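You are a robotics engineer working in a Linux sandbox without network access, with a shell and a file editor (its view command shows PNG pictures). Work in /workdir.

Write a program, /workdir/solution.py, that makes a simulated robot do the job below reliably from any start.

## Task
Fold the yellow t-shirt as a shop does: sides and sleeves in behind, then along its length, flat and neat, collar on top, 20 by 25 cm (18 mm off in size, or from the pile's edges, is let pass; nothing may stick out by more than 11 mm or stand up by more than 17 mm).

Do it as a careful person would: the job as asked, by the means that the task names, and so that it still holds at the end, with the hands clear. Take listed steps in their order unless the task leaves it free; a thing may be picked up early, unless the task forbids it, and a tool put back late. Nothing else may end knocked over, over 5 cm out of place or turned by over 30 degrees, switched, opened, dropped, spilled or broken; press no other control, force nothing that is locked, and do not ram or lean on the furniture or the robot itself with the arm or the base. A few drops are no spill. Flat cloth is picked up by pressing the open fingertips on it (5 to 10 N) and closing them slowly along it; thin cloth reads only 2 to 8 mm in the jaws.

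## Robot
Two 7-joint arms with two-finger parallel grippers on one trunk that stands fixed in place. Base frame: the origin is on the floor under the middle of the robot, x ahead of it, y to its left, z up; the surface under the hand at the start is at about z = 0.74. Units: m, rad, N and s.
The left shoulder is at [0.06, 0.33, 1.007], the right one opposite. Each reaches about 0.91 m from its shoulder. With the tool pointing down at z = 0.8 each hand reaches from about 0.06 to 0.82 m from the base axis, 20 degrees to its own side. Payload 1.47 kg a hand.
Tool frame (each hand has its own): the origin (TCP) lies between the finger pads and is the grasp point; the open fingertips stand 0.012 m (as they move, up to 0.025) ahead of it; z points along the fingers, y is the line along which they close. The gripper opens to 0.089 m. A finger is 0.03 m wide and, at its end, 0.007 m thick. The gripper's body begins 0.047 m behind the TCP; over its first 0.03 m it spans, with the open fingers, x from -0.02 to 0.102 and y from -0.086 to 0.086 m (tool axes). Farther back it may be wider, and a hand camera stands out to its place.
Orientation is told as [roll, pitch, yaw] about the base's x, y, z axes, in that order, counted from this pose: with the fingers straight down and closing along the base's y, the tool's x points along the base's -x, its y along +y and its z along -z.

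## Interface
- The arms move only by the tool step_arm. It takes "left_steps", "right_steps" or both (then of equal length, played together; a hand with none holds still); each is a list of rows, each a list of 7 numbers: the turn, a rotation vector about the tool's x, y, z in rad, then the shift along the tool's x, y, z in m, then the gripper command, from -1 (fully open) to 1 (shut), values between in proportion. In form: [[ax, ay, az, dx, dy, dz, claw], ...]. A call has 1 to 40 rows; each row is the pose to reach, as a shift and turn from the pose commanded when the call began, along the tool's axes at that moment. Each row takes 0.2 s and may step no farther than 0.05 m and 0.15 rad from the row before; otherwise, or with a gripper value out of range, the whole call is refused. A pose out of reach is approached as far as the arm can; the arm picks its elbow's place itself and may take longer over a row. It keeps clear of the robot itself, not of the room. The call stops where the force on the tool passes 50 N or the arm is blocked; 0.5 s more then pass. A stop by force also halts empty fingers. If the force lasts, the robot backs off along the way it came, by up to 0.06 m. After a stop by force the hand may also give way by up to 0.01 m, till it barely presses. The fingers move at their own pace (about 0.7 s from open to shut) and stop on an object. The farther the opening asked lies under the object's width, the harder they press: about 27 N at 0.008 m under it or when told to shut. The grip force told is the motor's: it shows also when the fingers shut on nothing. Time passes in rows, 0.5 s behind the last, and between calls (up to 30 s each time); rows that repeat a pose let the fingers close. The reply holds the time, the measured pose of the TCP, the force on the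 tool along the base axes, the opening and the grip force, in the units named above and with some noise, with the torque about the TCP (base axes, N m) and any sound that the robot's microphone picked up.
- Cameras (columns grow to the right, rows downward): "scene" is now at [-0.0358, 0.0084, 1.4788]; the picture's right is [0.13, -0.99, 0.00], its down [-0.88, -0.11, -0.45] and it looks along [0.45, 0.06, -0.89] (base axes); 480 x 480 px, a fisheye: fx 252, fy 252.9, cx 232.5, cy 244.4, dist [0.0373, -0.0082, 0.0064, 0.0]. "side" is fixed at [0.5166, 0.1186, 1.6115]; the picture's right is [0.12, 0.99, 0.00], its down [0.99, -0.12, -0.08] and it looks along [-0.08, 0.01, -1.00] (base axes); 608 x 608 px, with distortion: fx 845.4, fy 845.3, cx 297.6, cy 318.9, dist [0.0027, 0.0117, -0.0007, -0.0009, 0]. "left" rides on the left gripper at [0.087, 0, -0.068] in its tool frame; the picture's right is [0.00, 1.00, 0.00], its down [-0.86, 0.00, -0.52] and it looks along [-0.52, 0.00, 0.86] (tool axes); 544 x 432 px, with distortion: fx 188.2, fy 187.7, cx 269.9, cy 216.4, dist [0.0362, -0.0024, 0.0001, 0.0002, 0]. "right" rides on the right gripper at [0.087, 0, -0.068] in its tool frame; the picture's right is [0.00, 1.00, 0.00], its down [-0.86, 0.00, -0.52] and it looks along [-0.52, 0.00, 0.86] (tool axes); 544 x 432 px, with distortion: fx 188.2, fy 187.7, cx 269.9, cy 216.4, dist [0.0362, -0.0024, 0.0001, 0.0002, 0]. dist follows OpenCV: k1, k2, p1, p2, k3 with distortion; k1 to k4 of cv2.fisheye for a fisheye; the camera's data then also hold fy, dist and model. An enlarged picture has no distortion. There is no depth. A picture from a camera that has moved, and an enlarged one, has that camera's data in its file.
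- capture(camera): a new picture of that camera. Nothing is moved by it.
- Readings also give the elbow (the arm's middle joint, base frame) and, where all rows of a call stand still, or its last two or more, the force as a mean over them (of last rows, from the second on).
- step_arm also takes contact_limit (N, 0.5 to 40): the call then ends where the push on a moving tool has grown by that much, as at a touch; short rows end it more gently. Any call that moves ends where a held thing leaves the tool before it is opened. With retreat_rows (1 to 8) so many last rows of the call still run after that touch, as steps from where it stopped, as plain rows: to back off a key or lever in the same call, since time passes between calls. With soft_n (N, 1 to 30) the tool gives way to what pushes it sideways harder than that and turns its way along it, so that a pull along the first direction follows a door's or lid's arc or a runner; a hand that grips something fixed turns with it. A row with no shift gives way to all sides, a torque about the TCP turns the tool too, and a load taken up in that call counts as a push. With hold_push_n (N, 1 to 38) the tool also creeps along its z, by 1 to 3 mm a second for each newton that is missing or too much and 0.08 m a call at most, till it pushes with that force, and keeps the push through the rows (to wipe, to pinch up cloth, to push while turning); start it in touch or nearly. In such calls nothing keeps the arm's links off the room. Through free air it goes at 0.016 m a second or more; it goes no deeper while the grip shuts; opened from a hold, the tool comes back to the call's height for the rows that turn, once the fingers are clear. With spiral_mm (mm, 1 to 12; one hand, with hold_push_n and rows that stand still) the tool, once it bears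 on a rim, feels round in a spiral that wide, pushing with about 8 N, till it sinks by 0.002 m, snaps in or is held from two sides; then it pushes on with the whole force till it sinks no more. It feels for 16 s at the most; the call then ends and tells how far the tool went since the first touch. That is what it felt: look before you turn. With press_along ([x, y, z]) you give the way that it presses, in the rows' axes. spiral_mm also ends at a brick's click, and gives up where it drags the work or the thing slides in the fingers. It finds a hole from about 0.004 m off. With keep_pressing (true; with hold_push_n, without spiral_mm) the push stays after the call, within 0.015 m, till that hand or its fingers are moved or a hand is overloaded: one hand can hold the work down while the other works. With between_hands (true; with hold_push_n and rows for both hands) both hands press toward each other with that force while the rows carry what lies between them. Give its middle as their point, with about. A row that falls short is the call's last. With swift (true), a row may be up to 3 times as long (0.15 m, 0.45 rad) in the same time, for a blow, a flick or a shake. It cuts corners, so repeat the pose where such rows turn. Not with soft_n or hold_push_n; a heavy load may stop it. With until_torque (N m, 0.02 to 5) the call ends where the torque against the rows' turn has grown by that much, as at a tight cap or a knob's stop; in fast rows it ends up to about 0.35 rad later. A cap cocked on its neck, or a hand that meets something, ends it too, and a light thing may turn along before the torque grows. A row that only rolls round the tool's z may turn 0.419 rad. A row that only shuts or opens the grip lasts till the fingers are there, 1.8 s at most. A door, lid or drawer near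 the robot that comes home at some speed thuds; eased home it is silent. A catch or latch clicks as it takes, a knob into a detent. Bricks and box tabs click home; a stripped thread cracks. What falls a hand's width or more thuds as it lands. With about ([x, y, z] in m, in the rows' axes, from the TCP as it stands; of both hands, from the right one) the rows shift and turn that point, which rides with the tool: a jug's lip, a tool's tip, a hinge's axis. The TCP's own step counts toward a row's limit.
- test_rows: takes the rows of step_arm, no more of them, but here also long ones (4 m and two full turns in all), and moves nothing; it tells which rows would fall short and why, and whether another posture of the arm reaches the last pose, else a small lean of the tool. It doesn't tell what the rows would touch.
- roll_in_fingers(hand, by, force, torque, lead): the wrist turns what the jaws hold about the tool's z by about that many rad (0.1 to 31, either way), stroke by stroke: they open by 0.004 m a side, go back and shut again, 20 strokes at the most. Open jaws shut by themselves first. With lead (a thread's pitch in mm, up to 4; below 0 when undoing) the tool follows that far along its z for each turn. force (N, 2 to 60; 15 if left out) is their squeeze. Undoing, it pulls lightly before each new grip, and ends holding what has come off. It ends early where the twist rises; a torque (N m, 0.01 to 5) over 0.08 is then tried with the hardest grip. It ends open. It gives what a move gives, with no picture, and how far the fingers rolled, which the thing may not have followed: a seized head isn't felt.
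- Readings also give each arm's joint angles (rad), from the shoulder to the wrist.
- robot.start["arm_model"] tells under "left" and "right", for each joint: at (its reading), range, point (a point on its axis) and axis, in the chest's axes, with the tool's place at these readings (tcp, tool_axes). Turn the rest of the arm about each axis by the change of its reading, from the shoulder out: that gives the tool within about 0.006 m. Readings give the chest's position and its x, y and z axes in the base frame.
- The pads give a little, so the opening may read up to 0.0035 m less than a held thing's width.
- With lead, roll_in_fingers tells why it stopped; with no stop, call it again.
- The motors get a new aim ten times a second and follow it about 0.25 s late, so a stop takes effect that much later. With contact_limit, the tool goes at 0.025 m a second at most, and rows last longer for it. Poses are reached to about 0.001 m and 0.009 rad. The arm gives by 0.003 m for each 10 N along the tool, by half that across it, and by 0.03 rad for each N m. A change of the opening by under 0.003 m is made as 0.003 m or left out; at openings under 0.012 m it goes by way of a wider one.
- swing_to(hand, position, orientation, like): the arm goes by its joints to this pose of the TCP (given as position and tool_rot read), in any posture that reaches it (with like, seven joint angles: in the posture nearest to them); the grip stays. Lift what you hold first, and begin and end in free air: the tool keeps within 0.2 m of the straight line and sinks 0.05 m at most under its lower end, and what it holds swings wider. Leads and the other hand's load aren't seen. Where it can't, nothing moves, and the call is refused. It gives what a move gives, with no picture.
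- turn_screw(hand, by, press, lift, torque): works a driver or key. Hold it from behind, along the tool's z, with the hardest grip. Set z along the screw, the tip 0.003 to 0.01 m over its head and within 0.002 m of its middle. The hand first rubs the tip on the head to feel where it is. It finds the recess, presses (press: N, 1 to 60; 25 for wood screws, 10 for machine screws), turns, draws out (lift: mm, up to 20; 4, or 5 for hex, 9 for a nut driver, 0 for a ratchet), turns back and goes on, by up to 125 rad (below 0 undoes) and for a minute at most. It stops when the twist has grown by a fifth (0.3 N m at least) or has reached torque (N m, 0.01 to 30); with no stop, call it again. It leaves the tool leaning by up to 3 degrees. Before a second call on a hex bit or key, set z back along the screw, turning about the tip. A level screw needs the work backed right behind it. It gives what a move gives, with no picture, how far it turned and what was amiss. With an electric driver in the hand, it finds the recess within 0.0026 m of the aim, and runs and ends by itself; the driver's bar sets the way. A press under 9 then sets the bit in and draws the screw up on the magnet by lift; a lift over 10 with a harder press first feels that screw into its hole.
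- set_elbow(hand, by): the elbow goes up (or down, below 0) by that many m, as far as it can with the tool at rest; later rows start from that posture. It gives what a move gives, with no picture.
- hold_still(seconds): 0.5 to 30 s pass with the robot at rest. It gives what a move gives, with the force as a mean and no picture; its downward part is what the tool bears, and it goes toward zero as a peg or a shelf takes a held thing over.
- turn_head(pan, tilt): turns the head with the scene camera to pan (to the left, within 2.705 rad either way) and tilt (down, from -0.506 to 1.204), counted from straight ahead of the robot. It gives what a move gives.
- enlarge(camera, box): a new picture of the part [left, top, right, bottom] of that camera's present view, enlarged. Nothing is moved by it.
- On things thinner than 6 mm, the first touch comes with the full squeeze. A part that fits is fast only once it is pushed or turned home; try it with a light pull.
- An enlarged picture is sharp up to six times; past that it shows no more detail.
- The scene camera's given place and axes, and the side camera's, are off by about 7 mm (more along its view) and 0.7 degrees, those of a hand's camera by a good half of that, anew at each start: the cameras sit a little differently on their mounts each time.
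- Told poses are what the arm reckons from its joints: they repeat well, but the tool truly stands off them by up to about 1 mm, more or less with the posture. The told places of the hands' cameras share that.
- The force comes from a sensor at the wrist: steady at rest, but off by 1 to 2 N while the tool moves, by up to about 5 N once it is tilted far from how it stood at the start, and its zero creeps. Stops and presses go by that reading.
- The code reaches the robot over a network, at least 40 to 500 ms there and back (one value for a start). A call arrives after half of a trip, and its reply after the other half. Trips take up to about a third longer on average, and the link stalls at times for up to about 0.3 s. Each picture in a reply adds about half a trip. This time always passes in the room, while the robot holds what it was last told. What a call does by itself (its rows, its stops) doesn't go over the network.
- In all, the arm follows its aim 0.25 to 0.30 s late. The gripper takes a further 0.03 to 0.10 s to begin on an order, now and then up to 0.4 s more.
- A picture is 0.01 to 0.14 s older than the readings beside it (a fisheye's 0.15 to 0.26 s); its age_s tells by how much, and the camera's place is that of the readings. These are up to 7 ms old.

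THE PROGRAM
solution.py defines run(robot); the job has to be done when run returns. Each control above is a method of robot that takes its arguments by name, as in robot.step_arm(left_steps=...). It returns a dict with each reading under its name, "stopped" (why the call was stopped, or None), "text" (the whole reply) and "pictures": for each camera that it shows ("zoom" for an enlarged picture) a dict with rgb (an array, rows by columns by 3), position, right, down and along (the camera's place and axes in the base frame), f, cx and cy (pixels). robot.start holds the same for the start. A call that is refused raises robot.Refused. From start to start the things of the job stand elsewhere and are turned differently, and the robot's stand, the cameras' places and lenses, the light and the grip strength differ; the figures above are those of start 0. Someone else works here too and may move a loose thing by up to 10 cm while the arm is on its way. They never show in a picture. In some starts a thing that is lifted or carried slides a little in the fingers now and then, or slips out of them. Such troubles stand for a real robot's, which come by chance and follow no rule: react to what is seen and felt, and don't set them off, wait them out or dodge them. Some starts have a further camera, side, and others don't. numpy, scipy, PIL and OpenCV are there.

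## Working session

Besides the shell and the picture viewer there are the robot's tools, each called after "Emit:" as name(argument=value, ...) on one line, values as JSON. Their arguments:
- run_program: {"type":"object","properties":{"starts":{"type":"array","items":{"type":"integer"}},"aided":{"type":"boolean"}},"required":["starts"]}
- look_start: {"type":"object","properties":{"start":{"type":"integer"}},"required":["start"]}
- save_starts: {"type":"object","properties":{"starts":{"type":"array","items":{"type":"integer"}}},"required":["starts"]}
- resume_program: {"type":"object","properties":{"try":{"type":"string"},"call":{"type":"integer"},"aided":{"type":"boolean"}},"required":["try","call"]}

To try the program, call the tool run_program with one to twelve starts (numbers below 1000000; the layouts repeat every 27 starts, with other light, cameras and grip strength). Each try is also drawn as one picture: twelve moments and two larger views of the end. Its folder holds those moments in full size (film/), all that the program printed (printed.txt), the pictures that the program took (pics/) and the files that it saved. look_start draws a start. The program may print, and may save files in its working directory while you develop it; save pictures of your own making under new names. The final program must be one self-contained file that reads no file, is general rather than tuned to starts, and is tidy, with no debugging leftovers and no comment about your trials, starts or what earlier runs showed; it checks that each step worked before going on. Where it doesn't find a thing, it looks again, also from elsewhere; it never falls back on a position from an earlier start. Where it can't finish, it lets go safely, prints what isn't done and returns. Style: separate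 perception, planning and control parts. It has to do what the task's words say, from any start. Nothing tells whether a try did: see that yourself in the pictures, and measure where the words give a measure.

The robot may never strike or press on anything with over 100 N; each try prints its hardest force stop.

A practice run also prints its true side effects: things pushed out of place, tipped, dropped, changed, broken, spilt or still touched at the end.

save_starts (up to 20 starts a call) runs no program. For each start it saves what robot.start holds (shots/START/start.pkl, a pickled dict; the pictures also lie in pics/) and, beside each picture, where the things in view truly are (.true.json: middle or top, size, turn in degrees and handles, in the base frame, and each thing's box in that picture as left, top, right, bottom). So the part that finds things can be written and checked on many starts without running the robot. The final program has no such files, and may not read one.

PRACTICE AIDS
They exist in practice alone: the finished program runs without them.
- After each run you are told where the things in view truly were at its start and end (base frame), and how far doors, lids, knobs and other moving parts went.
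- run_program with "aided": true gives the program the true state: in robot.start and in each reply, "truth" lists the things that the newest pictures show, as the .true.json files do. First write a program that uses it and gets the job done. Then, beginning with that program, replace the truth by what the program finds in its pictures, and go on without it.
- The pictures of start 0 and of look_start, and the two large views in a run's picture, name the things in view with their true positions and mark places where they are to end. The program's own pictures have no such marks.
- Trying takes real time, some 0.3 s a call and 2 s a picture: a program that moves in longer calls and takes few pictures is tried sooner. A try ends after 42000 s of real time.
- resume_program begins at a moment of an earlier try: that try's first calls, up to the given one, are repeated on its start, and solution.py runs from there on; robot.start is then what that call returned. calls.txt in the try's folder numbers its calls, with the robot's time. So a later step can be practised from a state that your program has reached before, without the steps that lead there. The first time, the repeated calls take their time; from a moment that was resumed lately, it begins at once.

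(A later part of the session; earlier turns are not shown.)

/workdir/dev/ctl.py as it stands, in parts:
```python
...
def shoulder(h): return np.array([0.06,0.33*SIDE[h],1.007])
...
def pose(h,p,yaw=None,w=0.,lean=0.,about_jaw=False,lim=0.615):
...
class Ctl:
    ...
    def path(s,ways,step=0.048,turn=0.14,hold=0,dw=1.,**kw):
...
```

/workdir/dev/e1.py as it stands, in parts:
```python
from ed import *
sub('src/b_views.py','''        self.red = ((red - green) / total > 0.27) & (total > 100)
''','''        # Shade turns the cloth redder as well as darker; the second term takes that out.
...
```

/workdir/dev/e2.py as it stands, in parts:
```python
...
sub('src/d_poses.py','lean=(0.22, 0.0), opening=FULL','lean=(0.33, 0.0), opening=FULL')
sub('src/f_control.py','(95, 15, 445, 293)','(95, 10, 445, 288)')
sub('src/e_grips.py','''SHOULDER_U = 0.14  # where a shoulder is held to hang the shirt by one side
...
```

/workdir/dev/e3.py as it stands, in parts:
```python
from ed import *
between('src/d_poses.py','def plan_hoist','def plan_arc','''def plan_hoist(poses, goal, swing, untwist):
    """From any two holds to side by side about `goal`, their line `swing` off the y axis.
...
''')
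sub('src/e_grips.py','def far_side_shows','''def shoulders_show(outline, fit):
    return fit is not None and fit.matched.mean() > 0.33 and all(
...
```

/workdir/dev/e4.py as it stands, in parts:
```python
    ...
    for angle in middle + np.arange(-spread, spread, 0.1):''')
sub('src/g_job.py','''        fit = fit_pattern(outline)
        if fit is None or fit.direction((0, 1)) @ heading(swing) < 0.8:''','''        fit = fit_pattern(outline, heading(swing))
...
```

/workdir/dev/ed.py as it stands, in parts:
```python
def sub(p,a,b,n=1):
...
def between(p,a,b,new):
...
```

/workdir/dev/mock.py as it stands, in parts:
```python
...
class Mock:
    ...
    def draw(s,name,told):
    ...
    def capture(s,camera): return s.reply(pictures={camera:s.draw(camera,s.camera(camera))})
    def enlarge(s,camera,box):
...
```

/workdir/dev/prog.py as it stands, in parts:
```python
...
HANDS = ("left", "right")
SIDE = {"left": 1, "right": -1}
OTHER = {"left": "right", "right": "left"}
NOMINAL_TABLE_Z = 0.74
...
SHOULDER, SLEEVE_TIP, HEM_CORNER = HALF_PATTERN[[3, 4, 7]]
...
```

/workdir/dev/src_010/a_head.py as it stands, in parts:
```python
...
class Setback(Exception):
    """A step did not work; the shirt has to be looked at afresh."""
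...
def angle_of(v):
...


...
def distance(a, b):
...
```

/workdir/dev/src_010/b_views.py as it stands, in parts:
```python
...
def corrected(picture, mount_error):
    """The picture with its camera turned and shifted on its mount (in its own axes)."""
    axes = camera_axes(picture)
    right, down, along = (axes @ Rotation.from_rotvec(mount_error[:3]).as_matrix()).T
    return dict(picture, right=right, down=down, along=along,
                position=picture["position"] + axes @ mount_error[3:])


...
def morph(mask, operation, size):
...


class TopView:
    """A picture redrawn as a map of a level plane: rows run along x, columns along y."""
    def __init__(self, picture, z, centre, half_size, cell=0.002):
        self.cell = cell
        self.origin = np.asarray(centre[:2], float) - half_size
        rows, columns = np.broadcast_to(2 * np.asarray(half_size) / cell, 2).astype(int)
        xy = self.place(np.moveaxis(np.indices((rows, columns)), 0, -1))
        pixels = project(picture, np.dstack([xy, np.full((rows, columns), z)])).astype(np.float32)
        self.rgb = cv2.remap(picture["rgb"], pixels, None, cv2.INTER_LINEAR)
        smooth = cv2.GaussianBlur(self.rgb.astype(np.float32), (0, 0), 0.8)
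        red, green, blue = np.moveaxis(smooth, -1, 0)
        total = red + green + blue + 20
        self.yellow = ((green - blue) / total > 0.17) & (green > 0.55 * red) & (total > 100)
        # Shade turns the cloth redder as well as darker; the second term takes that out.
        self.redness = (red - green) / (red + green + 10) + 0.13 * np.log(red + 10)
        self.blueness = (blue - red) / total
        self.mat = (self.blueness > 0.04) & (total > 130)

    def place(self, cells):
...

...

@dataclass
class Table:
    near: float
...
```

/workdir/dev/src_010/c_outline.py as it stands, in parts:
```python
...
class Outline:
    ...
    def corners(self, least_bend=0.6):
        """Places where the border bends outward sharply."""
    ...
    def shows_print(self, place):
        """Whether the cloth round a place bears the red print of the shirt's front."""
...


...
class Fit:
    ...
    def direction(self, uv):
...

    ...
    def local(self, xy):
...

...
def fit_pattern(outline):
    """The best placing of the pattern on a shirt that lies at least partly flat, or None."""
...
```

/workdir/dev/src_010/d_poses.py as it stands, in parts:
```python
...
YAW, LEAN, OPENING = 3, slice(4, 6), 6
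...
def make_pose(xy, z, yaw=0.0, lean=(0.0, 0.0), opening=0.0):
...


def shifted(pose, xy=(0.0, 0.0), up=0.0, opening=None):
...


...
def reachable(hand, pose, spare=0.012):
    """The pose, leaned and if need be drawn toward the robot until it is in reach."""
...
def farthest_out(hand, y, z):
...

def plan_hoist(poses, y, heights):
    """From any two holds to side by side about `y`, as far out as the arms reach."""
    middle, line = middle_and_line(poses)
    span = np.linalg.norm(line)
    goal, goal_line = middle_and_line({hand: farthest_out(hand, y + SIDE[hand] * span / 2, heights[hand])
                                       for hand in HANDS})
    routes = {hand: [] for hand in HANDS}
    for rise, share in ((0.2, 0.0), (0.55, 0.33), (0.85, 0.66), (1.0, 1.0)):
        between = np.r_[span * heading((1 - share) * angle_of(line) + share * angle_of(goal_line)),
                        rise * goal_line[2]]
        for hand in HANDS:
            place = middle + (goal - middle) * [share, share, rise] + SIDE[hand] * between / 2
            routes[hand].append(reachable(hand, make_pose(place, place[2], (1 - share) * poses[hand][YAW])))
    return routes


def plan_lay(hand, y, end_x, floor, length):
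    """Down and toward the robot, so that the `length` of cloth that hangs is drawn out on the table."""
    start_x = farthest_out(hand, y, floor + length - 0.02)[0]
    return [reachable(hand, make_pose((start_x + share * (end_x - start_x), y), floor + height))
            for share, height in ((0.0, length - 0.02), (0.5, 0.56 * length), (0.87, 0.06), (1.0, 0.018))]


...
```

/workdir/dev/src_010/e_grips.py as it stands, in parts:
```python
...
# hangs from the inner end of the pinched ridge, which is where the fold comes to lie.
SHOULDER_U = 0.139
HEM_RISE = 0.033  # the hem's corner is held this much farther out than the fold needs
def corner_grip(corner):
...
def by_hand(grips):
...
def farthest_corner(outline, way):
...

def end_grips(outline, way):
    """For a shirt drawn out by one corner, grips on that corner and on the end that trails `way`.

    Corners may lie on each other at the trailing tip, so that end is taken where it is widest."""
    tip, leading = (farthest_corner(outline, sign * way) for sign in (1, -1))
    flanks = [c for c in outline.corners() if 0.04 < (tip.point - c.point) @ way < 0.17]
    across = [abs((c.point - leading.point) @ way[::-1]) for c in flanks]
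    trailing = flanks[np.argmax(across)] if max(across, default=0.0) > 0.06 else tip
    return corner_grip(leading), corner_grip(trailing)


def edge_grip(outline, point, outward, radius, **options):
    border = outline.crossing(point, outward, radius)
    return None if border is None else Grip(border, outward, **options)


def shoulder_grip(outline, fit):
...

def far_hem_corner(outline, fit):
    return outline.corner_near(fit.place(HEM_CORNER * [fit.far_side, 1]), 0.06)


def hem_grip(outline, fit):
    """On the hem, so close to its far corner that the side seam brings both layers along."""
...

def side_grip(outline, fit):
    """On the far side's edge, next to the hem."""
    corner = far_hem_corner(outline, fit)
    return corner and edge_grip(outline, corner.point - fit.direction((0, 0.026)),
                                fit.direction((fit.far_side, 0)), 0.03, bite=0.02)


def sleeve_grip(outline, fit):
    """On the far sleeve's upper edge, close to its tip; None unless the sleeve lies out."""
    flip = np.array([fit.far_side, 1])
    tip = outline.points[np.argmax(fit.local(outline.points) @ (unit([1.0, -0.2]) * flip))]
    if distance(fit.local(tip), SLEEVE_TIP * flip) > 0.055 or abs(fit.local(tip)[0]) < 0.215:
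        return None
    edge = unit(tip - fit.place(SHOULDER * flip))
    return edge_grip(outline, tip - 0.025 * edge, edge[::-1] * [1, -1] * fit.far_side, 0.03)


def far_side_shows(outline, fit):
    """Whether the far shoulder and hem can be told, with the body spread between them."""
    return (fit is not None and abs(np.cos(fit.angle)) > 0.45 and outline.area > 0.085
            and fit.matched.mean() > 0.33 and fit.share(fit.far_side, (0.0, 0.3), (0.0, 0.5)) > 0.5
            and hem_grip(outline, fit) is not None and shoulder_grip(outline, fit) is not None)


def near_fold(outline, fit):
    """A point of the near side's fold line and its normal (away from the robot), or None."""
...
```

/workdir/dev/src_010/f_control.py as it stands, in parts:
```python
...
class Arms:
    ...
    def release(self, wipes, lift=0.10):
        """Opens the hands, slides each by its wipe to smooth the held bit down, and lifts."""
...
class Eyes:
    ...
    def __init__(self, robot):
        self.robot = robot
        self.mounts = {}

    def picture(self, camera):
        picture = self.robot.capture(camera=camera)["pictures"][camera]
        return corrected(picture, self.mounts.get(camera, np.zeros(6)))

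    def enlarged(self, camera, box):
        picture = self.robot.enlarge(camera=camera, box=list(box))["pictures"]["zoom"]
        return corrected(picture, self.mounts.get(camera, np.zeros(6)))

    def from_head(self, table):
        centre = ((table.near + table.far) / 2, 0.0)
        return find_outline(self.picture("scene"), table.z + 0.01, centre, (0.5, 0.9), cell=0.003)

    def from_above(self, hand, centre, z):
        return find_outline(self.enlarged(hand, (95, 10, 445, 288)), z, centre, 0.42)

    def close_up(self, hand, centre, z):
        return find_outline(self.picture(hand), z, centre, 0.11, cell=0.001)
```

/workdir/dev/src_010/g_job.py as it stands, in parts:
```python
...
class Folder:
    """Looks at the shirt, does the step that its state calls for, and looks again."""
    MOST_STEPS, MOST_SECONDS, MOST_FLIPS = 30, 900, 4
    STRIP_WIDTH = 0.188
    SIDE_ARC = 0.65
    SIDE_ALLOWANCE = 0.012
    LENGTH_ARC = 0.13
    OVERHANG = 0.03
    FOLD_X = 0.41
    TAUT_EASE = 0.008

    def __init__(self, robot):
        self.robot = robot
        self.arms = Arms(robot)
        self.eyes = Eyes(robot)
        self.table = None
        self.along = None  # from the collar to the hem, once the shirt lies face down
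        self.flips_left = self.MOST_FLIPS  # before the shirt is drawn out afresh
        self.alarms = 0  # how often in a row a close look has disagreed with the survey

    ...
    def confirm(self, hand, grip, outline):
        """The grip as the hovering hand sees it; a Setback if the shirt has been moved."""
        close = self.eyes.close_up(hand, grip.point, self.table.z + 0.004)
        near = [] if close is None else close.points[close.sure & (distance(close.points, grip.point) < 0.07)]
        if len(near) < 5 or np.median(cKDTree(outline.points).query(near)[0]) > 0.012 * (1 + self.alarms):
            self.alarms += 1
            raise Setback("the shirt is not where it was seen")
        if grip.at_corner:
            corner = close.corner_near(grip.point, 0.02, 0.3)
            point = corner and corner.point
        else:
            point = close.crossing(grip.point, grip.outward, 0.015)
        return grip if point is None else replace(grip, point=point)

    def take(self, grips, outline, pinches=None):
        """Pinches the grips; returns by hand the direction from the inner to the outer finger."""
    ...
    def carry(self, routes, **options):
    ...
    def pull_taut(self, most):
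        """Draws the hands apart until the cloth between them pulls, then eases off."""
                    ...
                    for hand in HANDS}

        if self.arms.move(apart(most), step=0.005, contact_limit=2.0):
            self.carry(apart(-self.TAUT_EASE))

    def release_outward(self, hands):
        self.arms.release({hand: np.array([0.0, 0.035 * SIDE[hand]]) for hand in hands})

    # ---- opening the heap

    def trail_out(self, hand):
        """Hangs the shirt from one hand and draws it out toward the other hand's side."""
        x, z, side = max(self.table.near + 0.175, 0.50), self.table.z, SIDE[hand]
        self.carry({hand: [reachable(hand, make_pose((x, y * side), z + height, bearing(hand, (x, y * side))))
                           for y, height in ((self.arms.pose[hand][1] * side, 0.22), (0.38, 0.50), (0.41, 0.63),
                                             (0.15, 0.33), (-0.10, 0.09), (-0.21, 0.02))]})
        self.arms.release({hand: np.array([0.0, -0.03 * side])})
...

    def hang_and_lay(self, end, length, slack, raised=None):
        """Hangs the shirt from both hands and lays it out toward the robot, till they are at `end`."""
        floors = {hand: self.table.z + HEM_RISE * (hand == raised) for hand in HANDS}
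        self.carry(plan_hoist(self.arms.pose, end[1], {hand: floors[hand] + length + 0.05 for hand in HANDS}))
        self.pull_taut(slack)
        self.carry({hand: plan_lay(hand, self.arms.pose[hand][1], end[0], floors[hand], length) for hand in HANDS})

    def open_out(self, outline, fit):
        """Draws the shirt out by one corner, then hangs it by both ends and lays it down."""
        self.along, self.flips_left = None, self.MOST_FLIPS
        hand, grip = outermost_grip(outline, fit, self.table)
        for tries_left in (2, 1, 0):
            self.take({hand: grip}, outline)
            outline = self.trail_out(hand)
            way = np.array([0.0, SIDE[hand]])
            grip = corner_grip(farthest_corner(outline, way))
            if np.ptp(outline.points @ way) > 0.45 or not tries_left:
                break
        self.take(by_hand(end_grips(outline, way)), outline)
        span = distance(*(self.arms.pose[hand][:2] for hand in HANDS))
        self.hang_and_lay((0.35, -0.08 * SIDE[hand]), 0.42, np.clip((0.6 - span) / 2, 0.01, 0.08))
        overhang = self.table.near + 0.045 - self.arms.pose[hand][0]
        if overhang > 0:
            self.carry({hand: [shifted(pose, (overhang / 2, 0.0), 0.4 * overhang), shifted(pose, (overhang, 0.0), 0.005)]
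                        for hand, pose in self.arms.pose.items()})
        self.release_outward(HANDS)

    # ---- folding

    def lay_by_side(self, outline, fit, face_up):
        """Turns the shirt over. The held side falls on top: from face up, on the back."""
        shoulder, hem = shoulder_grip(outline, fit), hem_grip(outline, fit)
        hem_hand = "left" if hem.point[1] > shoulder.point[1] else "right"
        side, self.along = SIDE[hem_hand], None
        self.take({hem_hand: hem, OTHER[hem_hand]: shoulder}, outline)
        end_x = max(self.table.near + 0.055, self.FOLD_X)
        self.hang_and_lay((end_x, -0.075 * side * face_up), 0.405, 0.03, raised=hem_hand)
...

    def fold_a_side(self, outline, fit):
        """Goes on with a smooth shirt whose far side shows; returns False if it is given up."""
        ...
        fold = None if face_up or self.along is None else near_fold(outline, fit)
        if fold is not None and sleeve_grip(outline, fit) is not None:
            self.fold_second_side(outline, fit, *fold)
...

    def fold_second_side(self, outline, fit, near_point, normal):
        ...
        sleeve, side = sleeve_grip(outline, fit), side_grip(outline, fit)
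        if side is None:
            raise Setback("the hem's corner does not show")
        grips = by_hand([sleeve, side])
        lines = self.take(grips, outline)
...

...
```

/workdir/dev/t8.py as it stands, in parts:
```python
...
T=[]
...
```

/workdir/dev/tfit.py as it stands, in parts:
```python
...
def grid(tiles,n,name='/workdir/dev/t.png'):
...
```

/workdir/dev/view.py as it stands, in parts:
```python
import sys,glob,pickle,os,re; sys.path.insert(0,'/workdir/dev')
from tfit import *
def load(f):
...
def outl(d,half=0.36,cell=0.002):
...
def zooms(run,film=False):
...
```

```bash
cd /workdir/dev; cat > /tmp/e.py <<'E'
import sys; sys.path.insert(0,'/workdir/dev')
from ed import *
sub('src/b_views.py',"> 0.17) & (green > 0.55 * red) & (total > 100)","> 0.16) & (green > 0.5 * red) & (total > 90)")
sub('src/b_views.py','''@dataclass
class Table:''','''MAT_COLOUR = np.array([0.76, 1.0, 1.18])


def colour_gains(picture):
    """Gains that take a camera's colour cast out, judged by the mat before the robot, or None."""
    colours = TopView(picture, NOMINAL_TABLE_Z, (0.62, 0.0), (0.14, 0.42), cell=0.004).rgb.reshape(-1, 3)
    red, _, blue = colours.T.astype(float)
    bare = (blue > 0.85 * red) & (blue > 40)
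    if bare.sum() < 500:
        return None
    gains = MAT_COLOUR / np.median(colours[bare], axis=0)
    return np.clip(gains / gains[1], 0.8, 1.25)


@dataclass
class Table:''')
between('src/f_control.py','''        self.mounts = {}

    def picture''','    def from_head','''        self.mounts = {}
        self.gains = {}

    def rectified(self, camera, picture):
        """The picture without its camera's colour cast and mounting error."""
        if self.gains.get(camera) is None:
            self.gains[camera] = colour_gains(picture)
        if self.gains[camera] is not None:
            picture = dict(picture, rgb=cv2.transform(picture["rgb"], np.diag(self.gains[camera])))
        return corrected(picture, self.mounts.get(camera, np.zeros(6)))

    def picture(self, camera):
        return self.rectified(camera, self.robot.capture(camera=camera)["pictures"][camera])

    def enlarged(self, camera, box):
        return self.rectified(camera, self.robot.enlarge(camera=camera, box=list(box))["pictures"]["zoom"])

''')
between('src/e_grips.py','def far_hem_corner','def sleeve_grip','''def side_grip(outline, fit):
    """On the far side's edge, as close to the hem as that edge runs on; None if little of it shows."""
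    u, v = (fit.local(outline.points) * [fit.far_side, 1]).T
    outward = fit.direction((fit.far_side, 0))
    on_edge = (outline.sure & (np.abs(u - HEM_CORNER[0]) < 0.045) & (v > 0.22) & (v < HEM_CORNER[1] + 0.04)
               & (outline.normals @ outward > 0.82))
    order = np.flatnonzero(on_edge)[np.argsort(v[on_edge])]
    runs = np.split(order, 1 + np.flatnonzero(distance(outline.points[order[1:]], outline.points[order[:-1]]) > 0.02))
    edge = max(runs, key=len)
    if len(edge) * outline.SPACING < 0.07 or v[edge[-1]] < 0.33:
        return None
    return edge_grip(outline, outline.points[edge[-1]] - fit.direction((0, 0.018)), outward, 0.02, bite=SIDE_BITE)


def is_at_hem(grip, fit):
    return fit.local(grip.point)[1] > HEM_CORNER[1] - 0.055


''')
sub('src/e_grips.py','and hem_grip(outline, fit) is not None','and side_grip(outline, fit) is not None')
sub('src/e_grips.py','the far shoulder and hem can','the far shoulder and side can')
sub('src/e_grips.py','* fit.far_side, 0.03)\n','* fit.far_side, 0.03, bite=SLEEVE_BITE)\n')
sub('src/e_grips.py','SHOULDER_U = 0.139','SHOULDER_U = 0.125\nSIDE_BITE, SLEEVE_BITE = 0.02, 0.02')
between('src/e_grips.py','def end_grips','def edge_grip','''def end_grips(outline, way, by_flank):
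    """For a shirt drawn out by one corner, grips on that corner and on the end that trails `way`.

    Corners may lie on each other at the trailing tip; `by_flank` takes that end where it is widest."""
    tip, leading = (farthest_corner(outline, sign * way) for sign in (1, -1))
    flanks = [c for c in outline.corners() if by_flank and 0.04 < (tip.point - c.point) @ way < 0.17]
    across = [abs((c.point - leading.point) @ way[::-1]) for c in flanks]
    trailing = flanks[np.argmax(across)] if max(across, default=0.0) > 0.06 else tip
    return corner_grip(leading), corner_grip(trailing)


''')
sub('src/d_poses.py','def plan_hoist(poses, y, heights):','def plan_hoist(poses, y, heights, yaws):')
sub('src/d_poses.py','''            routes[hand].append(reachable(hand, make_pose(place, place[2], (1 - share) * poses[hand][YAW])))''','''            yaw = (1 - share) * poses[hand][YAW] + share * yaws[hand]
            routes[hand].append(reachable(hand, make_pose(place, place[2], yaw)))''')
sub('src/d_poses.py','def plan_lay(hand, y, end_x, floor, length):','def plan_lay(hand, pose, end_x, floor, length):')
sub('src/d_poses.py','''    start_x = farthest_out(hand, y, floor + length - 0.02)[0]
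    return [reachable(hand, make_pose((start_x + share * (end_x - start_x), y), floor + height))''','''    start_x = farthest_out(hand, pose[1], floor + length - 0.02)[0]
    return [reachable(hand, make_pose((start_x + share * (end_x - start_x), pose[1]), floor + height, pose[YAW]))''')
between('src/g_job.py','    def hang_and_lay','    def open_out','''    def hang_and_lay(self, end, length, slack, rises=None, yaws=None):
        """Hangs the shirt from both hands and lays it out toward the robot, till they are at `end`."""
        level = dict.fromkeys(HANDS, 0.0)
        floors = {hand: self.table.z + rise for hand, rise in (rises or level).items()}
        heights = {hand: floor + length + 0.05 for hand, floor in floors.items()}
        self.carry(plan_hoist(self.arms.pose, end[1], heights, yaws or level))
        self.pull_taut(slack)
        self.carry({hand: plan_lay(hand, self.arms.pose[hand], end[0], floors[hand], length) for hand in HANDS})

''')
sub('src/g_job.py','''        self.take(by_hand(end_grips(outline, way)), outline)''','''        by_flank, self.openings = self.openings % 3 == 0, self.openings + 1
        self.take(by_hand(end_grips(outline, way, by_flank)), outline)''')
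sub('src/g_job.py','''        self.alarms = 0  # how''','''        self.openings = 0
        self.alarms = 0  # how''')
sub('src/g_job.py','''        self.release_outward(HANDS)

    # ---- folding''','''        self.arms.release({hand: np.array([0.0, 0.035 * SIDE[hand]]) for hand in HANDS})

    # ---- folding''')
between('src/g_job.py','    def release_outward','    # ---- opening','')
between('src/g_job.py','        shoulder, hem = shoulder_grip','    def fold_a_side','''        shoulder, hem = shoulder_grip(outline, fit), side_grip(outline, fit)
        hem_hand = "left" if hem.point[1] > shoulder.point[1] else "right"
        other, side, self.along = OTHER[hem_hand], SIDE[hem_hand], None
        lines = self.take({hem_hand: hem, other: shoulder}, outline)
        end_x = max(self.table.near + 0.055, self.FOLD_X)
        self.hang_and_lay((end_x, -0.075 * side * face_up), 0.395, 0.04, {hem_hand: HEM_RISE, other: 0.0},
                          {hem_hand: self.arms.pose[hem_hand][YAW] - angle_of(lines[hem_hand]), other: 0.0})
        self.carry({hem_hand: [shifted(self.arms.pose[hem_hand], (HEM_RISE * x, 0.0), -HEM_RISE * z)
                               for x, z in ((0.7, 0.3), (1.0, 1.0))]})
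        self.arms.release({hem_hand: np.array([0.03, 0.0]), other: np.array([0.0, -0.035 * side])})
        if face_up and is_at_hem(hem, fit):
            self.along = np.array([0.0, side])

''')
sub('src/g_job.py','''        if side is None:
            raise Setback("the hem's corner does not show")
''','')
sub('src/g_job.py','if fold is not None and sleeve_grip(outline, fit) is not None:','if fold is not None and sleeve_grip(outline, fit) is not None and is_at_hem(side_grip(outline, fit), fit):')
sub('src/g_job.py','STRIP_WIDTH = 0.188','STRIP_WIDTH = 0.193')
sub('src/g_job.py','OVERHANG = 0.03','OVERHANG = 0.062')
sub('src/g_job.py','if len(near) < 5 or np.median(cKDTree(outline.points).query(near)[0]) > 0.012 * (1 + self.alarms):','''off = np.median(cKDTree(outline.points).query(near)[0]) if len(near) >= 5 else 0.04
        if off > 0.012 * (1 + self.alarms):''')
sub('src/g_job.py','''        if grip.at_corner:
            corner = close''','''        if close is None:
            return grip
        if grip.at_corner:
            corner = close''')
sub('dev/view.py',"    return d\ndef outl","    d['pic']=dict(d['pic'],rgb=cv2.transform(d['pic']['rgb'],np.diag(gains(os.path.dirname(f),d['cam'])))); return d\nimport functools\n@functools.lru_cache(None)\ndef gains(run,cam):\n    fs=sorted(glob.glob(f'{run}/*_{cam}.pkl'))\n    if not fs: return np.ones(3)\n    p=pickle.load(open(fs[0],'rb'))['pic']; p['rgb']=cv2.imdecode(p['jpg'],1); g=colour_gains(p); return np.ones(3) if g is None else g\ndef outl")
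E
python /tmp/e.py; python build.py; cat dec.py; python t8.py 2>&1 | head -3
```

```text
from view import *
import tfit
def tile2(f,sz):
    d=load(f); o=outl(d); ft=fit_pattern(o); t=d['truth']; lab=f.split('start')[-1][:-9].replace('_survey','')
    gs=[]
    if far_side_shows(o,ft):
        up=o.shows_print(ft.place(PRINT_MIDDLE)); nf=near_fold(o,ft); sg=sleeve_grip(o,ft)
        lab+=f" up{int(up)} fold{int(nf is not None)} slv{int(sg is not None)}"
        gs=[shoulder_grip(o,ft),hem_grip(o,ft),sg]
    else: lab+=' no side'
    return draw(o,ft,sz,lab,[g.point for g in gs if g]+[g.held for g in gs if g])
if __name__=='__main__':
    fs=[]
    for a in sys.argv[3:]:
        run,ns=a.split(':'); run=run if '/' in run else '/workdir/runs/'+run
        fs+=[f for f in zooms(run) if re.match(ns,os.path.basename(f))]
    grid([tile2(f,int(sys.argv[1])) for f in fs],int(sys.argv[2]))
/workdir/dev/t8.py:7: RuntimeWarning: divide by zero encountered in divide
  print(f,'g/r pct',np.percentile((g/r)[m],[1,10,50,90]).round(2),'(g-b)/t',np.percentile(((g-b)/t)[m],[1,10,50]).round(2),'mat blueness',np.percentile(v.blueness[~m],[5,25,50,75]).round(3),'total',np.percentile(t[~m],[5,50]))
/workdir/dev/t8.py:7: RuntimeWarning: invalid value encountered in divide
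```

```bash
cd /workdir/dev; cat > dec.py <<'E'
from view import *
def tile2(f,sz):
    d=load(f); o=outl(d); ft=fit_pattern(o); lab=f.split('start')[-1][:-9].replace('_survey','')
    gs=[]
    if far_side_shows(o,ft):
        up=o.shows_print(ft.place(PRINT_MIDDLE)); nf=near_fold(o,ft); sg=sleeve_grip(o,ft); sd=side_grip(o,ft)
        lab+=f" u{int(up)} f{int(nf is not None)} s{int(sg is not None)} v{ft.local(sd.point)[1]*100:.0f}"
        gs=[shoulder_grip(o,ft),sd,sg]
    else: lab+=' no'
    return draw(o,ft,sz,lab,[g.point for g in gs if g]+[g.held for g in gs if g])
if __name__=='__main__':
    fs=[]
    for a in sys.argv[3:]:
        run,ns=a.split(':')
        for r in sorted(glob.glob(run if '/' in run else '/workdir/runs/'+run.replace('_','_start'))):
            fs+=[f for f in zooms(r)[1:] if re.search(ns,os.path.basename(f))]
    grid([tile2(f,int(sys.argv[1])) for f in fs],int(sys.argv[2]))
E
python dec.py 225 8 '010_4[0-79]:survey' 010_50:survey 010_66:survey 010_48:037
```

```text
(no output)
```

View /workdir/dev/t.png

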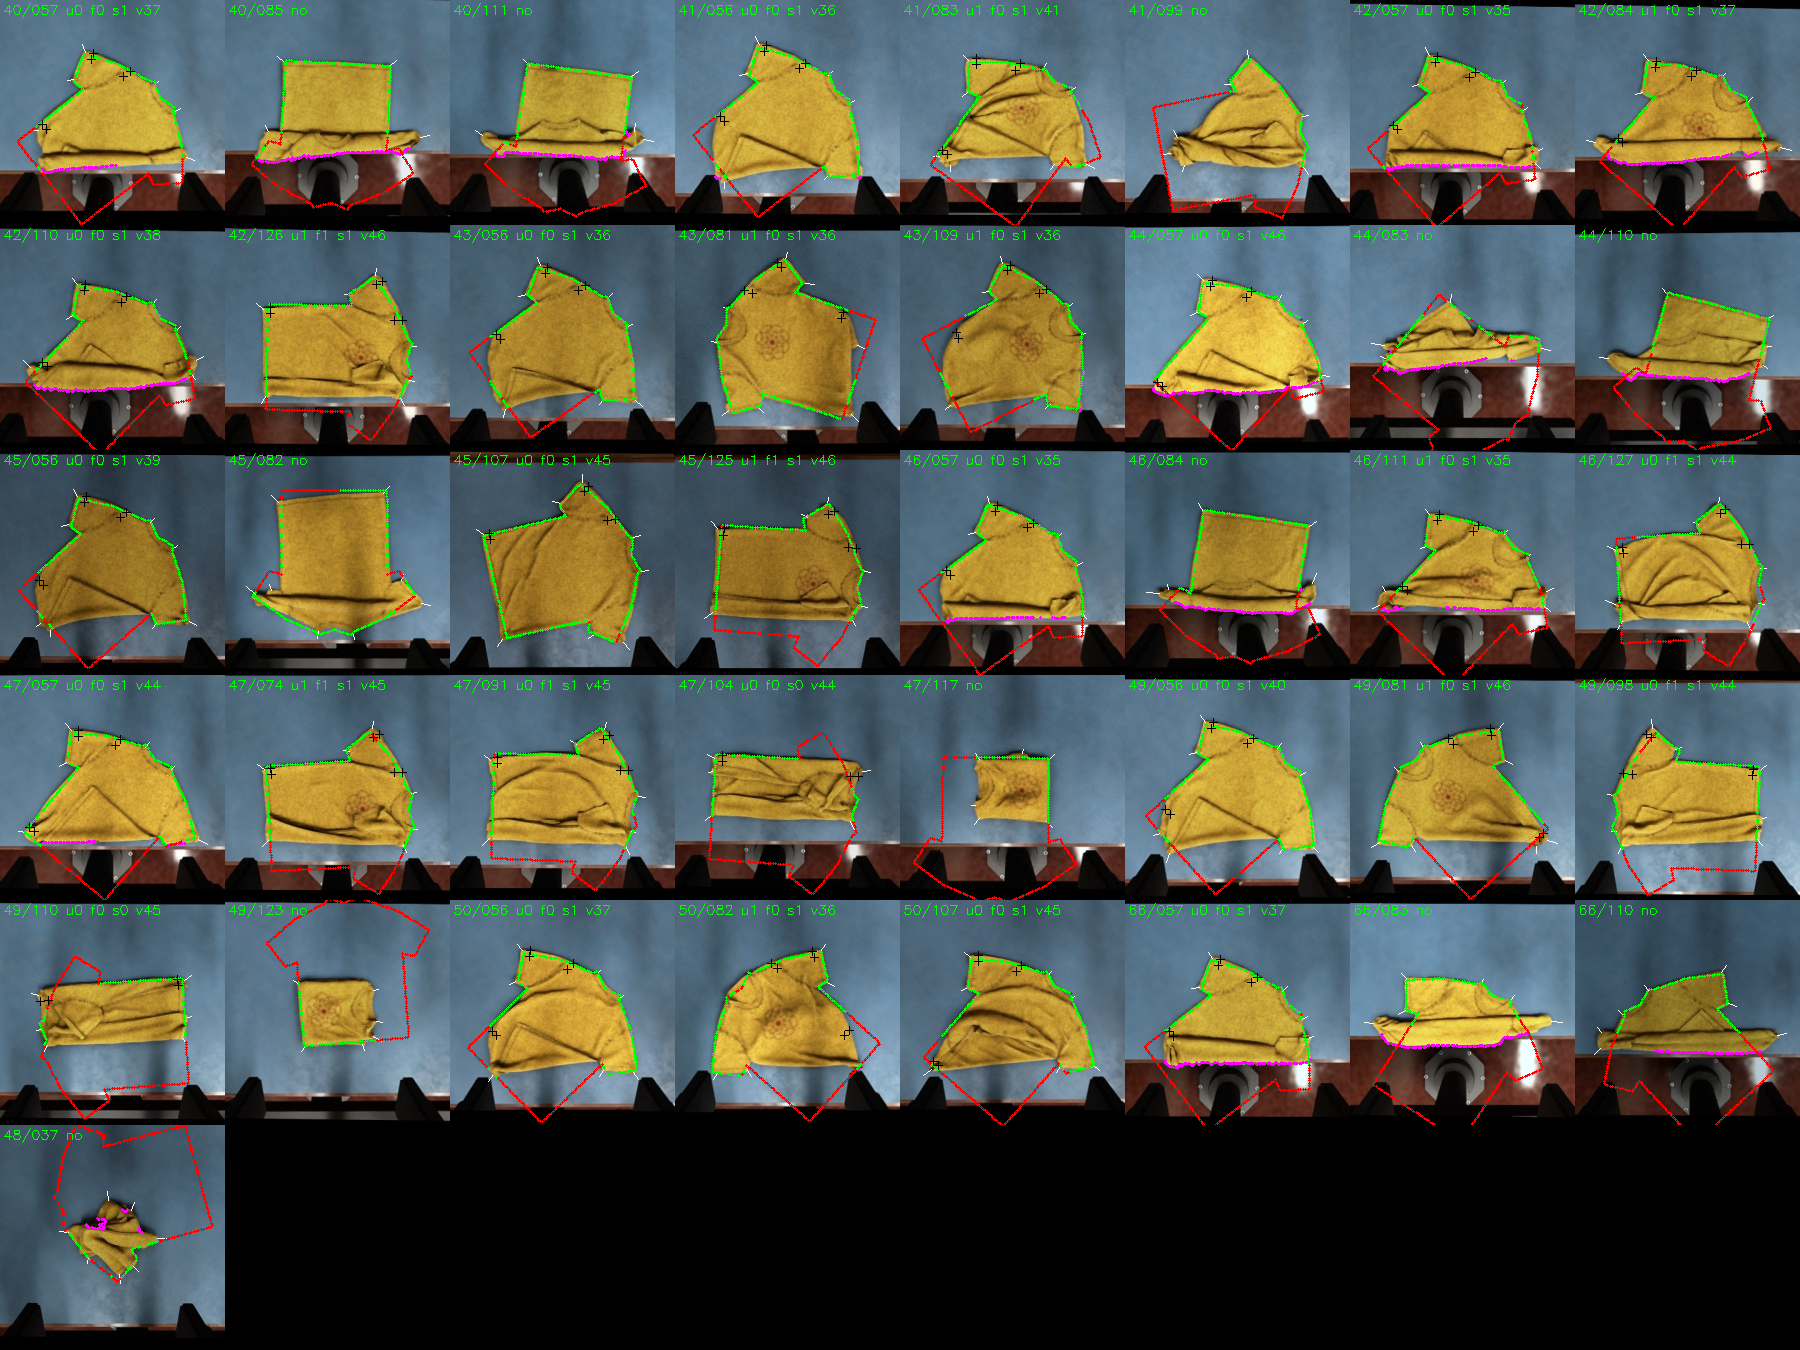

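```bash
cd /workdir/dev; cat > t9.py <<'E'
from view import *
rows=[]
for r in sorted(glob.glob('/workdir/runs/0[01][0-9]_start*')):
    if r[-11:-8] not in sys.argv[1:]: continue
    for f in zooms(r)[1:]:
        if 'survey' not in f: continue
        d=load(f); o=outl(d); ft=o and fit_pattern(o)
        if not far_side_shows(o,ft): continue
        t=d['truth']; c=np.array(t['own_corners'])[:,:2]; n=np.array(t['neck'][:2])
        # face from truth: which sleeve tip is the far one, and on which hand of the axis
        loc=ft.local(c[2:]); k=np.argmax(loc[:,0]*ft.far_side); up=(k==0)==(ft.far_side>0)
        v=o.view; sm=cv2.GaussianBlur(v.rgb.astype(np.float32),(0,0),0.8); R,G,B=np.moveaxis(sm,-1,0)
        inner=morph(o.mask,cv2.MORPH_ERODE,9); uv=ft.local(v.place(np.moveaxis(np.indices(inner.shape),0,-1))); near=inner&(distance(uv,PRINT_MIDDLE)<0.075)
        red=v.redness[near]; ex=red-np.median(red); lit=R[near]>0.75*np.median(R[near])
        L=np.log(sm.sum(2)+10); W=o.mask.astype(np.float32); W=morph(o.mask,cv2.MORPH_ERODE,5).astype(np.float32); g=lambda s:cv2.GaussianBlur(L*W,(0,0),s)/(cv2.GaussianBlur(W,(0,0),s)+1e-6)
        rel=np.abs(g(1.5)-g(6)); u=uv[...,0]*ft.far_side; body=inner&(u>0.0)&(uv[...,1]>0.24)
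        rows.append((int(up),f[14:-16],*[int(x.sum()*4) for x in(ex>0.06,(ex>0.06)&lit,(ex>0.04)&lit)],near_fold(o,ft) is not None,np.percentile(rel[body],[90,98]).round(3)))
for x in sorted(rows,key=lambda x:(x[0],x[3])): print(*x)
E
python t9.py 009 010
```

```text
0 010_start47/104 0 0 0 False [0.195 0.442]
0 010_start49/110 0 0 0 False [0.186 0.405]
0 010_start47/074 184 72 560 True [0.054 0.217]
0 009_start33/102 200 104 664 False [0.069 0.16 ]
0 010_start43/081 204 104 748 False [0.056 0.084]
0 009_start30/081 192 108 612 False [0.359 0.656]
0 010_start43/109 216 116 616 False [0.062 0.11 ]
0 010_start42/084 220 120 760 False [0.209 0.54 ]
0 010_start42/126 188 124 636 True [0.044 0.08 ]
0 010_start49/081 216 128 928 False [0.216 0.445]
0 009_start28/081 204 132 748 False [0.149 0.217]
0 009_start32/111 328 136 1056 True [0.036 0.059]
0 010_start50/082 228 144 544 False [0.197 0.544]
0 009_start28/110 260 148 876 True [0.071 0.164]
0 010_start45/125 252 152 892 True [0.044 0.068]
0 010_start46/111 212 160 632 False [0.296 0.528]
0 009_start32/082 232 180 976 False [0.103 0.192]
0 009_start29/112 336 188 1344 False [0.172 0.415]
0 010_start41/083 280 216 1360 False [0.254 0.421]
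1 009_start24/056 0 0 0 False [0.07 0.12]
1 009_start24/091 0 0 0 True [0.062 0.129]
1 009_start24/104 0 0 0 False [0.185 0.322]
1 009_start25/056 0 0 0 False [0.098 0.211]
1 009_start27/056 0 0 0 False [0.085 0.147]
1 009_start27/090 0 0 0 False [0.107 0.193]
1 009_start27/108 0 0 0 False [0.1   0.159]
1 009_start28/126 12 0 0 True [0.071 0.165]
1 009_start29/056 0 0 0 False [0.101 0.186]
1 009_start31/056 0 0 0 False [0.077 0.174]
1 009_start32/130 0 0 12 True [0.076 0.166]
1 009_start33/056 0 0 0 False [0.09  0.199]
1 009_start34/056 0 0 0 False [0.094 0.169]
1 009_start34/116 0 0 0 False [0.153 0.361]
1 010_start40/057 0 0 0 False [0.269 0.678]
1 010_start41/056 0 0 0 False [0.106 0.345]
1 010_start42/057 0 0 0 False [0.267 0.658]
1 010_start42/110 0 0 0 False [0.27  0.713]
1 010_start43/056 0 0 0 False [0.062 0.111]
1 010_start44/057 0 0 0 False [0.243 0.615]
1 010_start45/056 0 0 0 False [0.107 0.287]
1 010_start45/107 0 0 0 False [0.129 0.235]
1 010_start46/057 0 0 0 False [0.247 0.662]
1 010_start46/127 0 0 0 True [0.154 0.329]
1 010_start47/057 0 0 0 False [0.134 0.232]
1 010_start47/091 0 0 0 True [0.128 0.338]
1 010_start49/056 0 0 0 False [0.107 0.271]
1 010_start49/098 0 0 0 True [0.114 0.313]
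1 010_start50/056 0 0 0 False [0.17  0.482]
1 010_start50/107 0 0 0 False [0.224 0.467]
1 010_start66/057 0 0 0 False [0.282 0.721]
```

```bash
cd /workdir; wc -l src/*.py; cat src/a_head.py src/b_views.py
```

```text
   54 src/a_head.py
  151 src/b_views.py
  177 src/c_outline.py
  214 src/d_poses.py
  126 src/e_grips.py
  167 src/f_control.py
  311 src/g_job.py
 1200 total
"""Fold a t-shirt as a shop does, with two arms and the cameras on the head and hands.

The heap is opened by hanging it from its corners. Taken by a shoulder and a hem
corner, the shirt is laid face down, which also folds one side in. The other side is
folded over it, and last the collar end over the hem end.

Parts: perception (pictures to outlines), planning (outlines to poses), control (poses
to robot calls) and the job itself. Units are m, rad and N, in the robot's base frame.
"""
from contextlib import suppress
from dataclasses import dataclass, replace

import cv2
import numpy as np
from scipy.ndimage import gaussian_filter1d, maximum_filter1d
from scipy.optimize import least_squares
from scipy.spatial import cKDTree
from scipy.spatial.transform import Rotation

HANDS = ("left", "right")
SIDE = {"left": 1, "right": -1}
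OTHER = {"left": "right", "right": "left"}
NOMINAL_TABLE_Z = 0.74
FOLDED_WIDTH, FOLDED_LENGTH = 0.20, 0.25
SIZE_TOLERANCE, STICK_OUT_TOLERANCE = 0.018, 0.011


class Setback(Exception):
    """A step did not work; the shirt has to be looked at afresh."""


def unit(v):
    v = np.asarray(v, float)
    return v / (np.linalg.norm(v, axis=-1, keepdims=True) + 1e-12)


def heading(angle):
    return np.array([np.cos(angle), np.sin(angle)])


def angle_of(v):
    return float(np.arctan2(v[1], v[0]))


def turn_2d(angle):
    return np.column_stack([heading(angle), heading(angle + np.pi / 2)])


def wrap(angle, period=2 * np.pi):
    return (angle + period / 2) % period - period / 2


def distance(a, b):
    return np.linalg.norm(np.asarray(a) - np.asarray(b), axis=-1)


# ======================================================================================
# Perception
# ======================================================================================

def project(picture, points):
    """Pixels at which base-frame points show in a picture."""
    offset = np.asarray(points, float) - picture["position"]
    x, y, z = (offset @ np.asarray(picture[axis]) for axis in ("right", "down", "along"))
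    k = picture.get("dist")
    if picture.get("model") == "fisheye":
        radius = np.hypot(x, y) + 1e-12
        angle = np.arctan2(radius, z)
        scale = angle * np.polyval([*k[::-1], 1.0], angle ** 2) / radius
        u, v = x * scale, y * scale
    else:
        u, v = x / np.maximum(z, 1e-3), y / np.maximum(z, 1e-3)
        if k is not None:
            r2 = np.minimum(u * u + v * v, 6.0)
            gain = np.polyval([k[4], k[1], k[0], 1.0], r2)
            u, v = (u * gain + 2 * k[2] * u * v + k[3] * (r2 + 2 * u * u),
                    v * gain + 2 * k[3] * u * v + k[2] * (r2 + 2 * v * v))
    return np.stack([picture["f"] * u + picture["cx"],
                     picture.get("fy", picture["f"]) * v + picture["cy"]], -1)


def camera_axes(picture):
    return np.column_stack([picture[axis] for axis in ("right", "down", "along")])


def corrected(picture, mount_error):
    """The picture with its camera turned and shifted on its mount (in its own axes)."""
    axes = camera_axes(picture)
    right, down, along = (axes @ Rotation.from_rotvec(mount_error[:3]).as_matrix()).T
    return dict(picture, right=right, down=down, along=along,
                position=picture["position"] + axes @ mount_error[3:])


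def largest_part(mask):
    count, labels, stats, _ = cv2.connectedComponentsWithStats(mask.astype(np.uint8))
    if count < 2:
        return np.zeros(mask.shape, bool)
    return labels == 1 + np.argmax(stats[1:, cv2.CC_STAT_AREA])


def morph(mask, operation, size):
    kernel = cv2.getStructuringElement(cv2.MORPH_ELLIPSE, (size, size))
    return cv2.morphologyEx(mask.astype(np.uint8), operation, kernel) > 0


class TopView:
    """A picture redrawn as a map of a level plane: rows run along x, columns along y."""

    def __init__(self, picture, z, centre, half_size, cell=0.002):
        self.cell = cell
        self.origin = np.asarray(centre[:2], float) - half_size
        rows, columns = np.broadcast_to(2 * np.asarray(half_size) / cell, 2).astype(int)
        xy = self.place(np.moveaxis(np.indices((rows, columns)), 0, -1))
        pixels = project(picture, np.dstack([xy, np.full((rows, columns), z)])).astype(np.float32)
        self.rgb = cv2.remap(picture["rgb"], pixels, None, cv2.INTER_LINEAR)
        smooth = cv2.GaussianBlur(self.rgb.astype(np.float32), (0, 0), 0.8)
        red, green, blue = np.moveaxis(smooth, -1, 0)
        total = red + green + blue + 20
        self.yellow = ((green - blue) / total > 0.16) & (green > 0.5 * red) & (total > 90)
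        # Shade turns the cloth redder as well as darker; the second term takes that out.
        self.redness = (red - green) / (red + green + 10) + 0.13 * np.log(red + 10)
        self.blueness = (blue - red) / total
        self.mat = (self.blueness > 0.04) & (total > 130)

    def place(self, cells):
        return self.origin + np.asarray(cells, float) * self.cell

    def sample(self, layer, points):
        cells = np.round((np.asarray(points) - self.origin) / self.cell).astype(int)
        cells = np.clip(cells, 0, np.array(layer.shape) - 1)
        return layer[cells[..., 0], cells[..., 1]]


MAT_COLOUR = np.array([0.76, 1.0, 1.18])


def colour_gains(picture):
    """Gains that take a camera's colour cast out, judged by the mat before the robot, or None."""
    colours = TopView(picture, NOMINAL_TABLE_Z, (0.62, 0.0), (0.14, 0.42), cell=0.004).rgb.reshape(-1, 3)
    red, _, blue = colours.T.astype(float)
    bare = (blue > 0.85 * red) & (blue > 40)
    if bare.sum() < 500:
        return None
    gains = MAT_COLOUR / np.median(colours[bare], axis=0)
    return np.clip(gains / gains[1], 0.8, 1.25)


@dataclass
class Table:
    near: float
    far: float
    z: float = NOMINAL_TABLE_Z


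def find_table(picture):
    """The table's near and far edges, roughly, or None."""
    view = TopView(picture, NOMINAL_TABLE_Z, (0.75, 0.0), (0.65, 0.9), cell=0.004)
    top = view.place(np.argwhere(largest_part(morph(view.mat, cv2.MORPH_OPEN, 5))))
    if len(top) * view.cell ** 2 < 0.2:
        return None
    return Table(*np.percentile(top[:, 0], [0.5, 99.5]))


def table_edge_points(picture, table, edge_x, outward):
    """Points of the mat's near (outward -1) or far (+1) edge, as this picture places them."""
    view = TopView(picture, table.z, (edge_x, picture["position"][1]), (0.07, 0.4), cell=0.001)
    points = []
    for column in range(5, view.mat.shape[1] - 5, 10):
        profile = view.blueness[:, column - 3:column + 4].mean(1)
        drop = -outward * gaussian_filter1d(profile, 2.5, order=1)
        row = 12 + int(np.argmax(drop[12:-12]))
        inside, outside = profile[row - 8 * outward], profile[row + 8 * outward]
        if inside > 0.04 and outside < -0.04 and not view.yellow[row + 8 * outward, column]:
            points.append([*view.place((row, column)), table.z])
    return np.reshape(points, (-1, 3))


def calibrate_mounts(pictures, table):
    """How each hand's camera sits on its mount: all views must agree on the table's edges.

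    Returns the mount errors by hand and the table with its edges refined."""
    sights = []
    for hand, picture in pictures:
        for edge, (edge_x, outward) in enumerate([(table.near, -1), (table.far, 1)]):
            points = table_edge_points(picture, table, edge_x, outward)
            if len(points) >= 12:
                rays = (points - picture["position"]) @ camera_axes(picture)
                sights.append((HANDS.index(hand), edge, picture, rays))
    spread = np.tile([0.007] * 3 + [0.004] * 3, 2)

    def misfit(x):
        parts = [x[:12] / spread, (x[12:14] - [table.near, table.far]) / 0.05, x[14:] / 0.05]
        for hand, edge, picture, rays in sights:
            camera = corrected(picture, x[6 * hand:6 * hand + 6])
            rays, eye = rays @ camera_axes(camera).T, camera["position"]
            hits = eye + rays * (table.z - eye[2]) / rays[:, 2:]
            off = hits[:, 0] - x[12 + edge] - x[14 + edge] * hits[:, 1]
            parts.append(off / (0.003 + 0.006 * distance(hits, eye)))
        return np.concatenate(parts)

    first = np.r_[np.zeros(12), table.near, table.far, 0, 0]
    x = least_squares(misfit, first, loss="soft_l1", x_scale=0.01).x
    if np.abs(x[:12] / spread).max() > 4:
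        x = first
    return {"left": x[:6], "right": x[6:12]}, Table(x[12], x[13], table.z)
```

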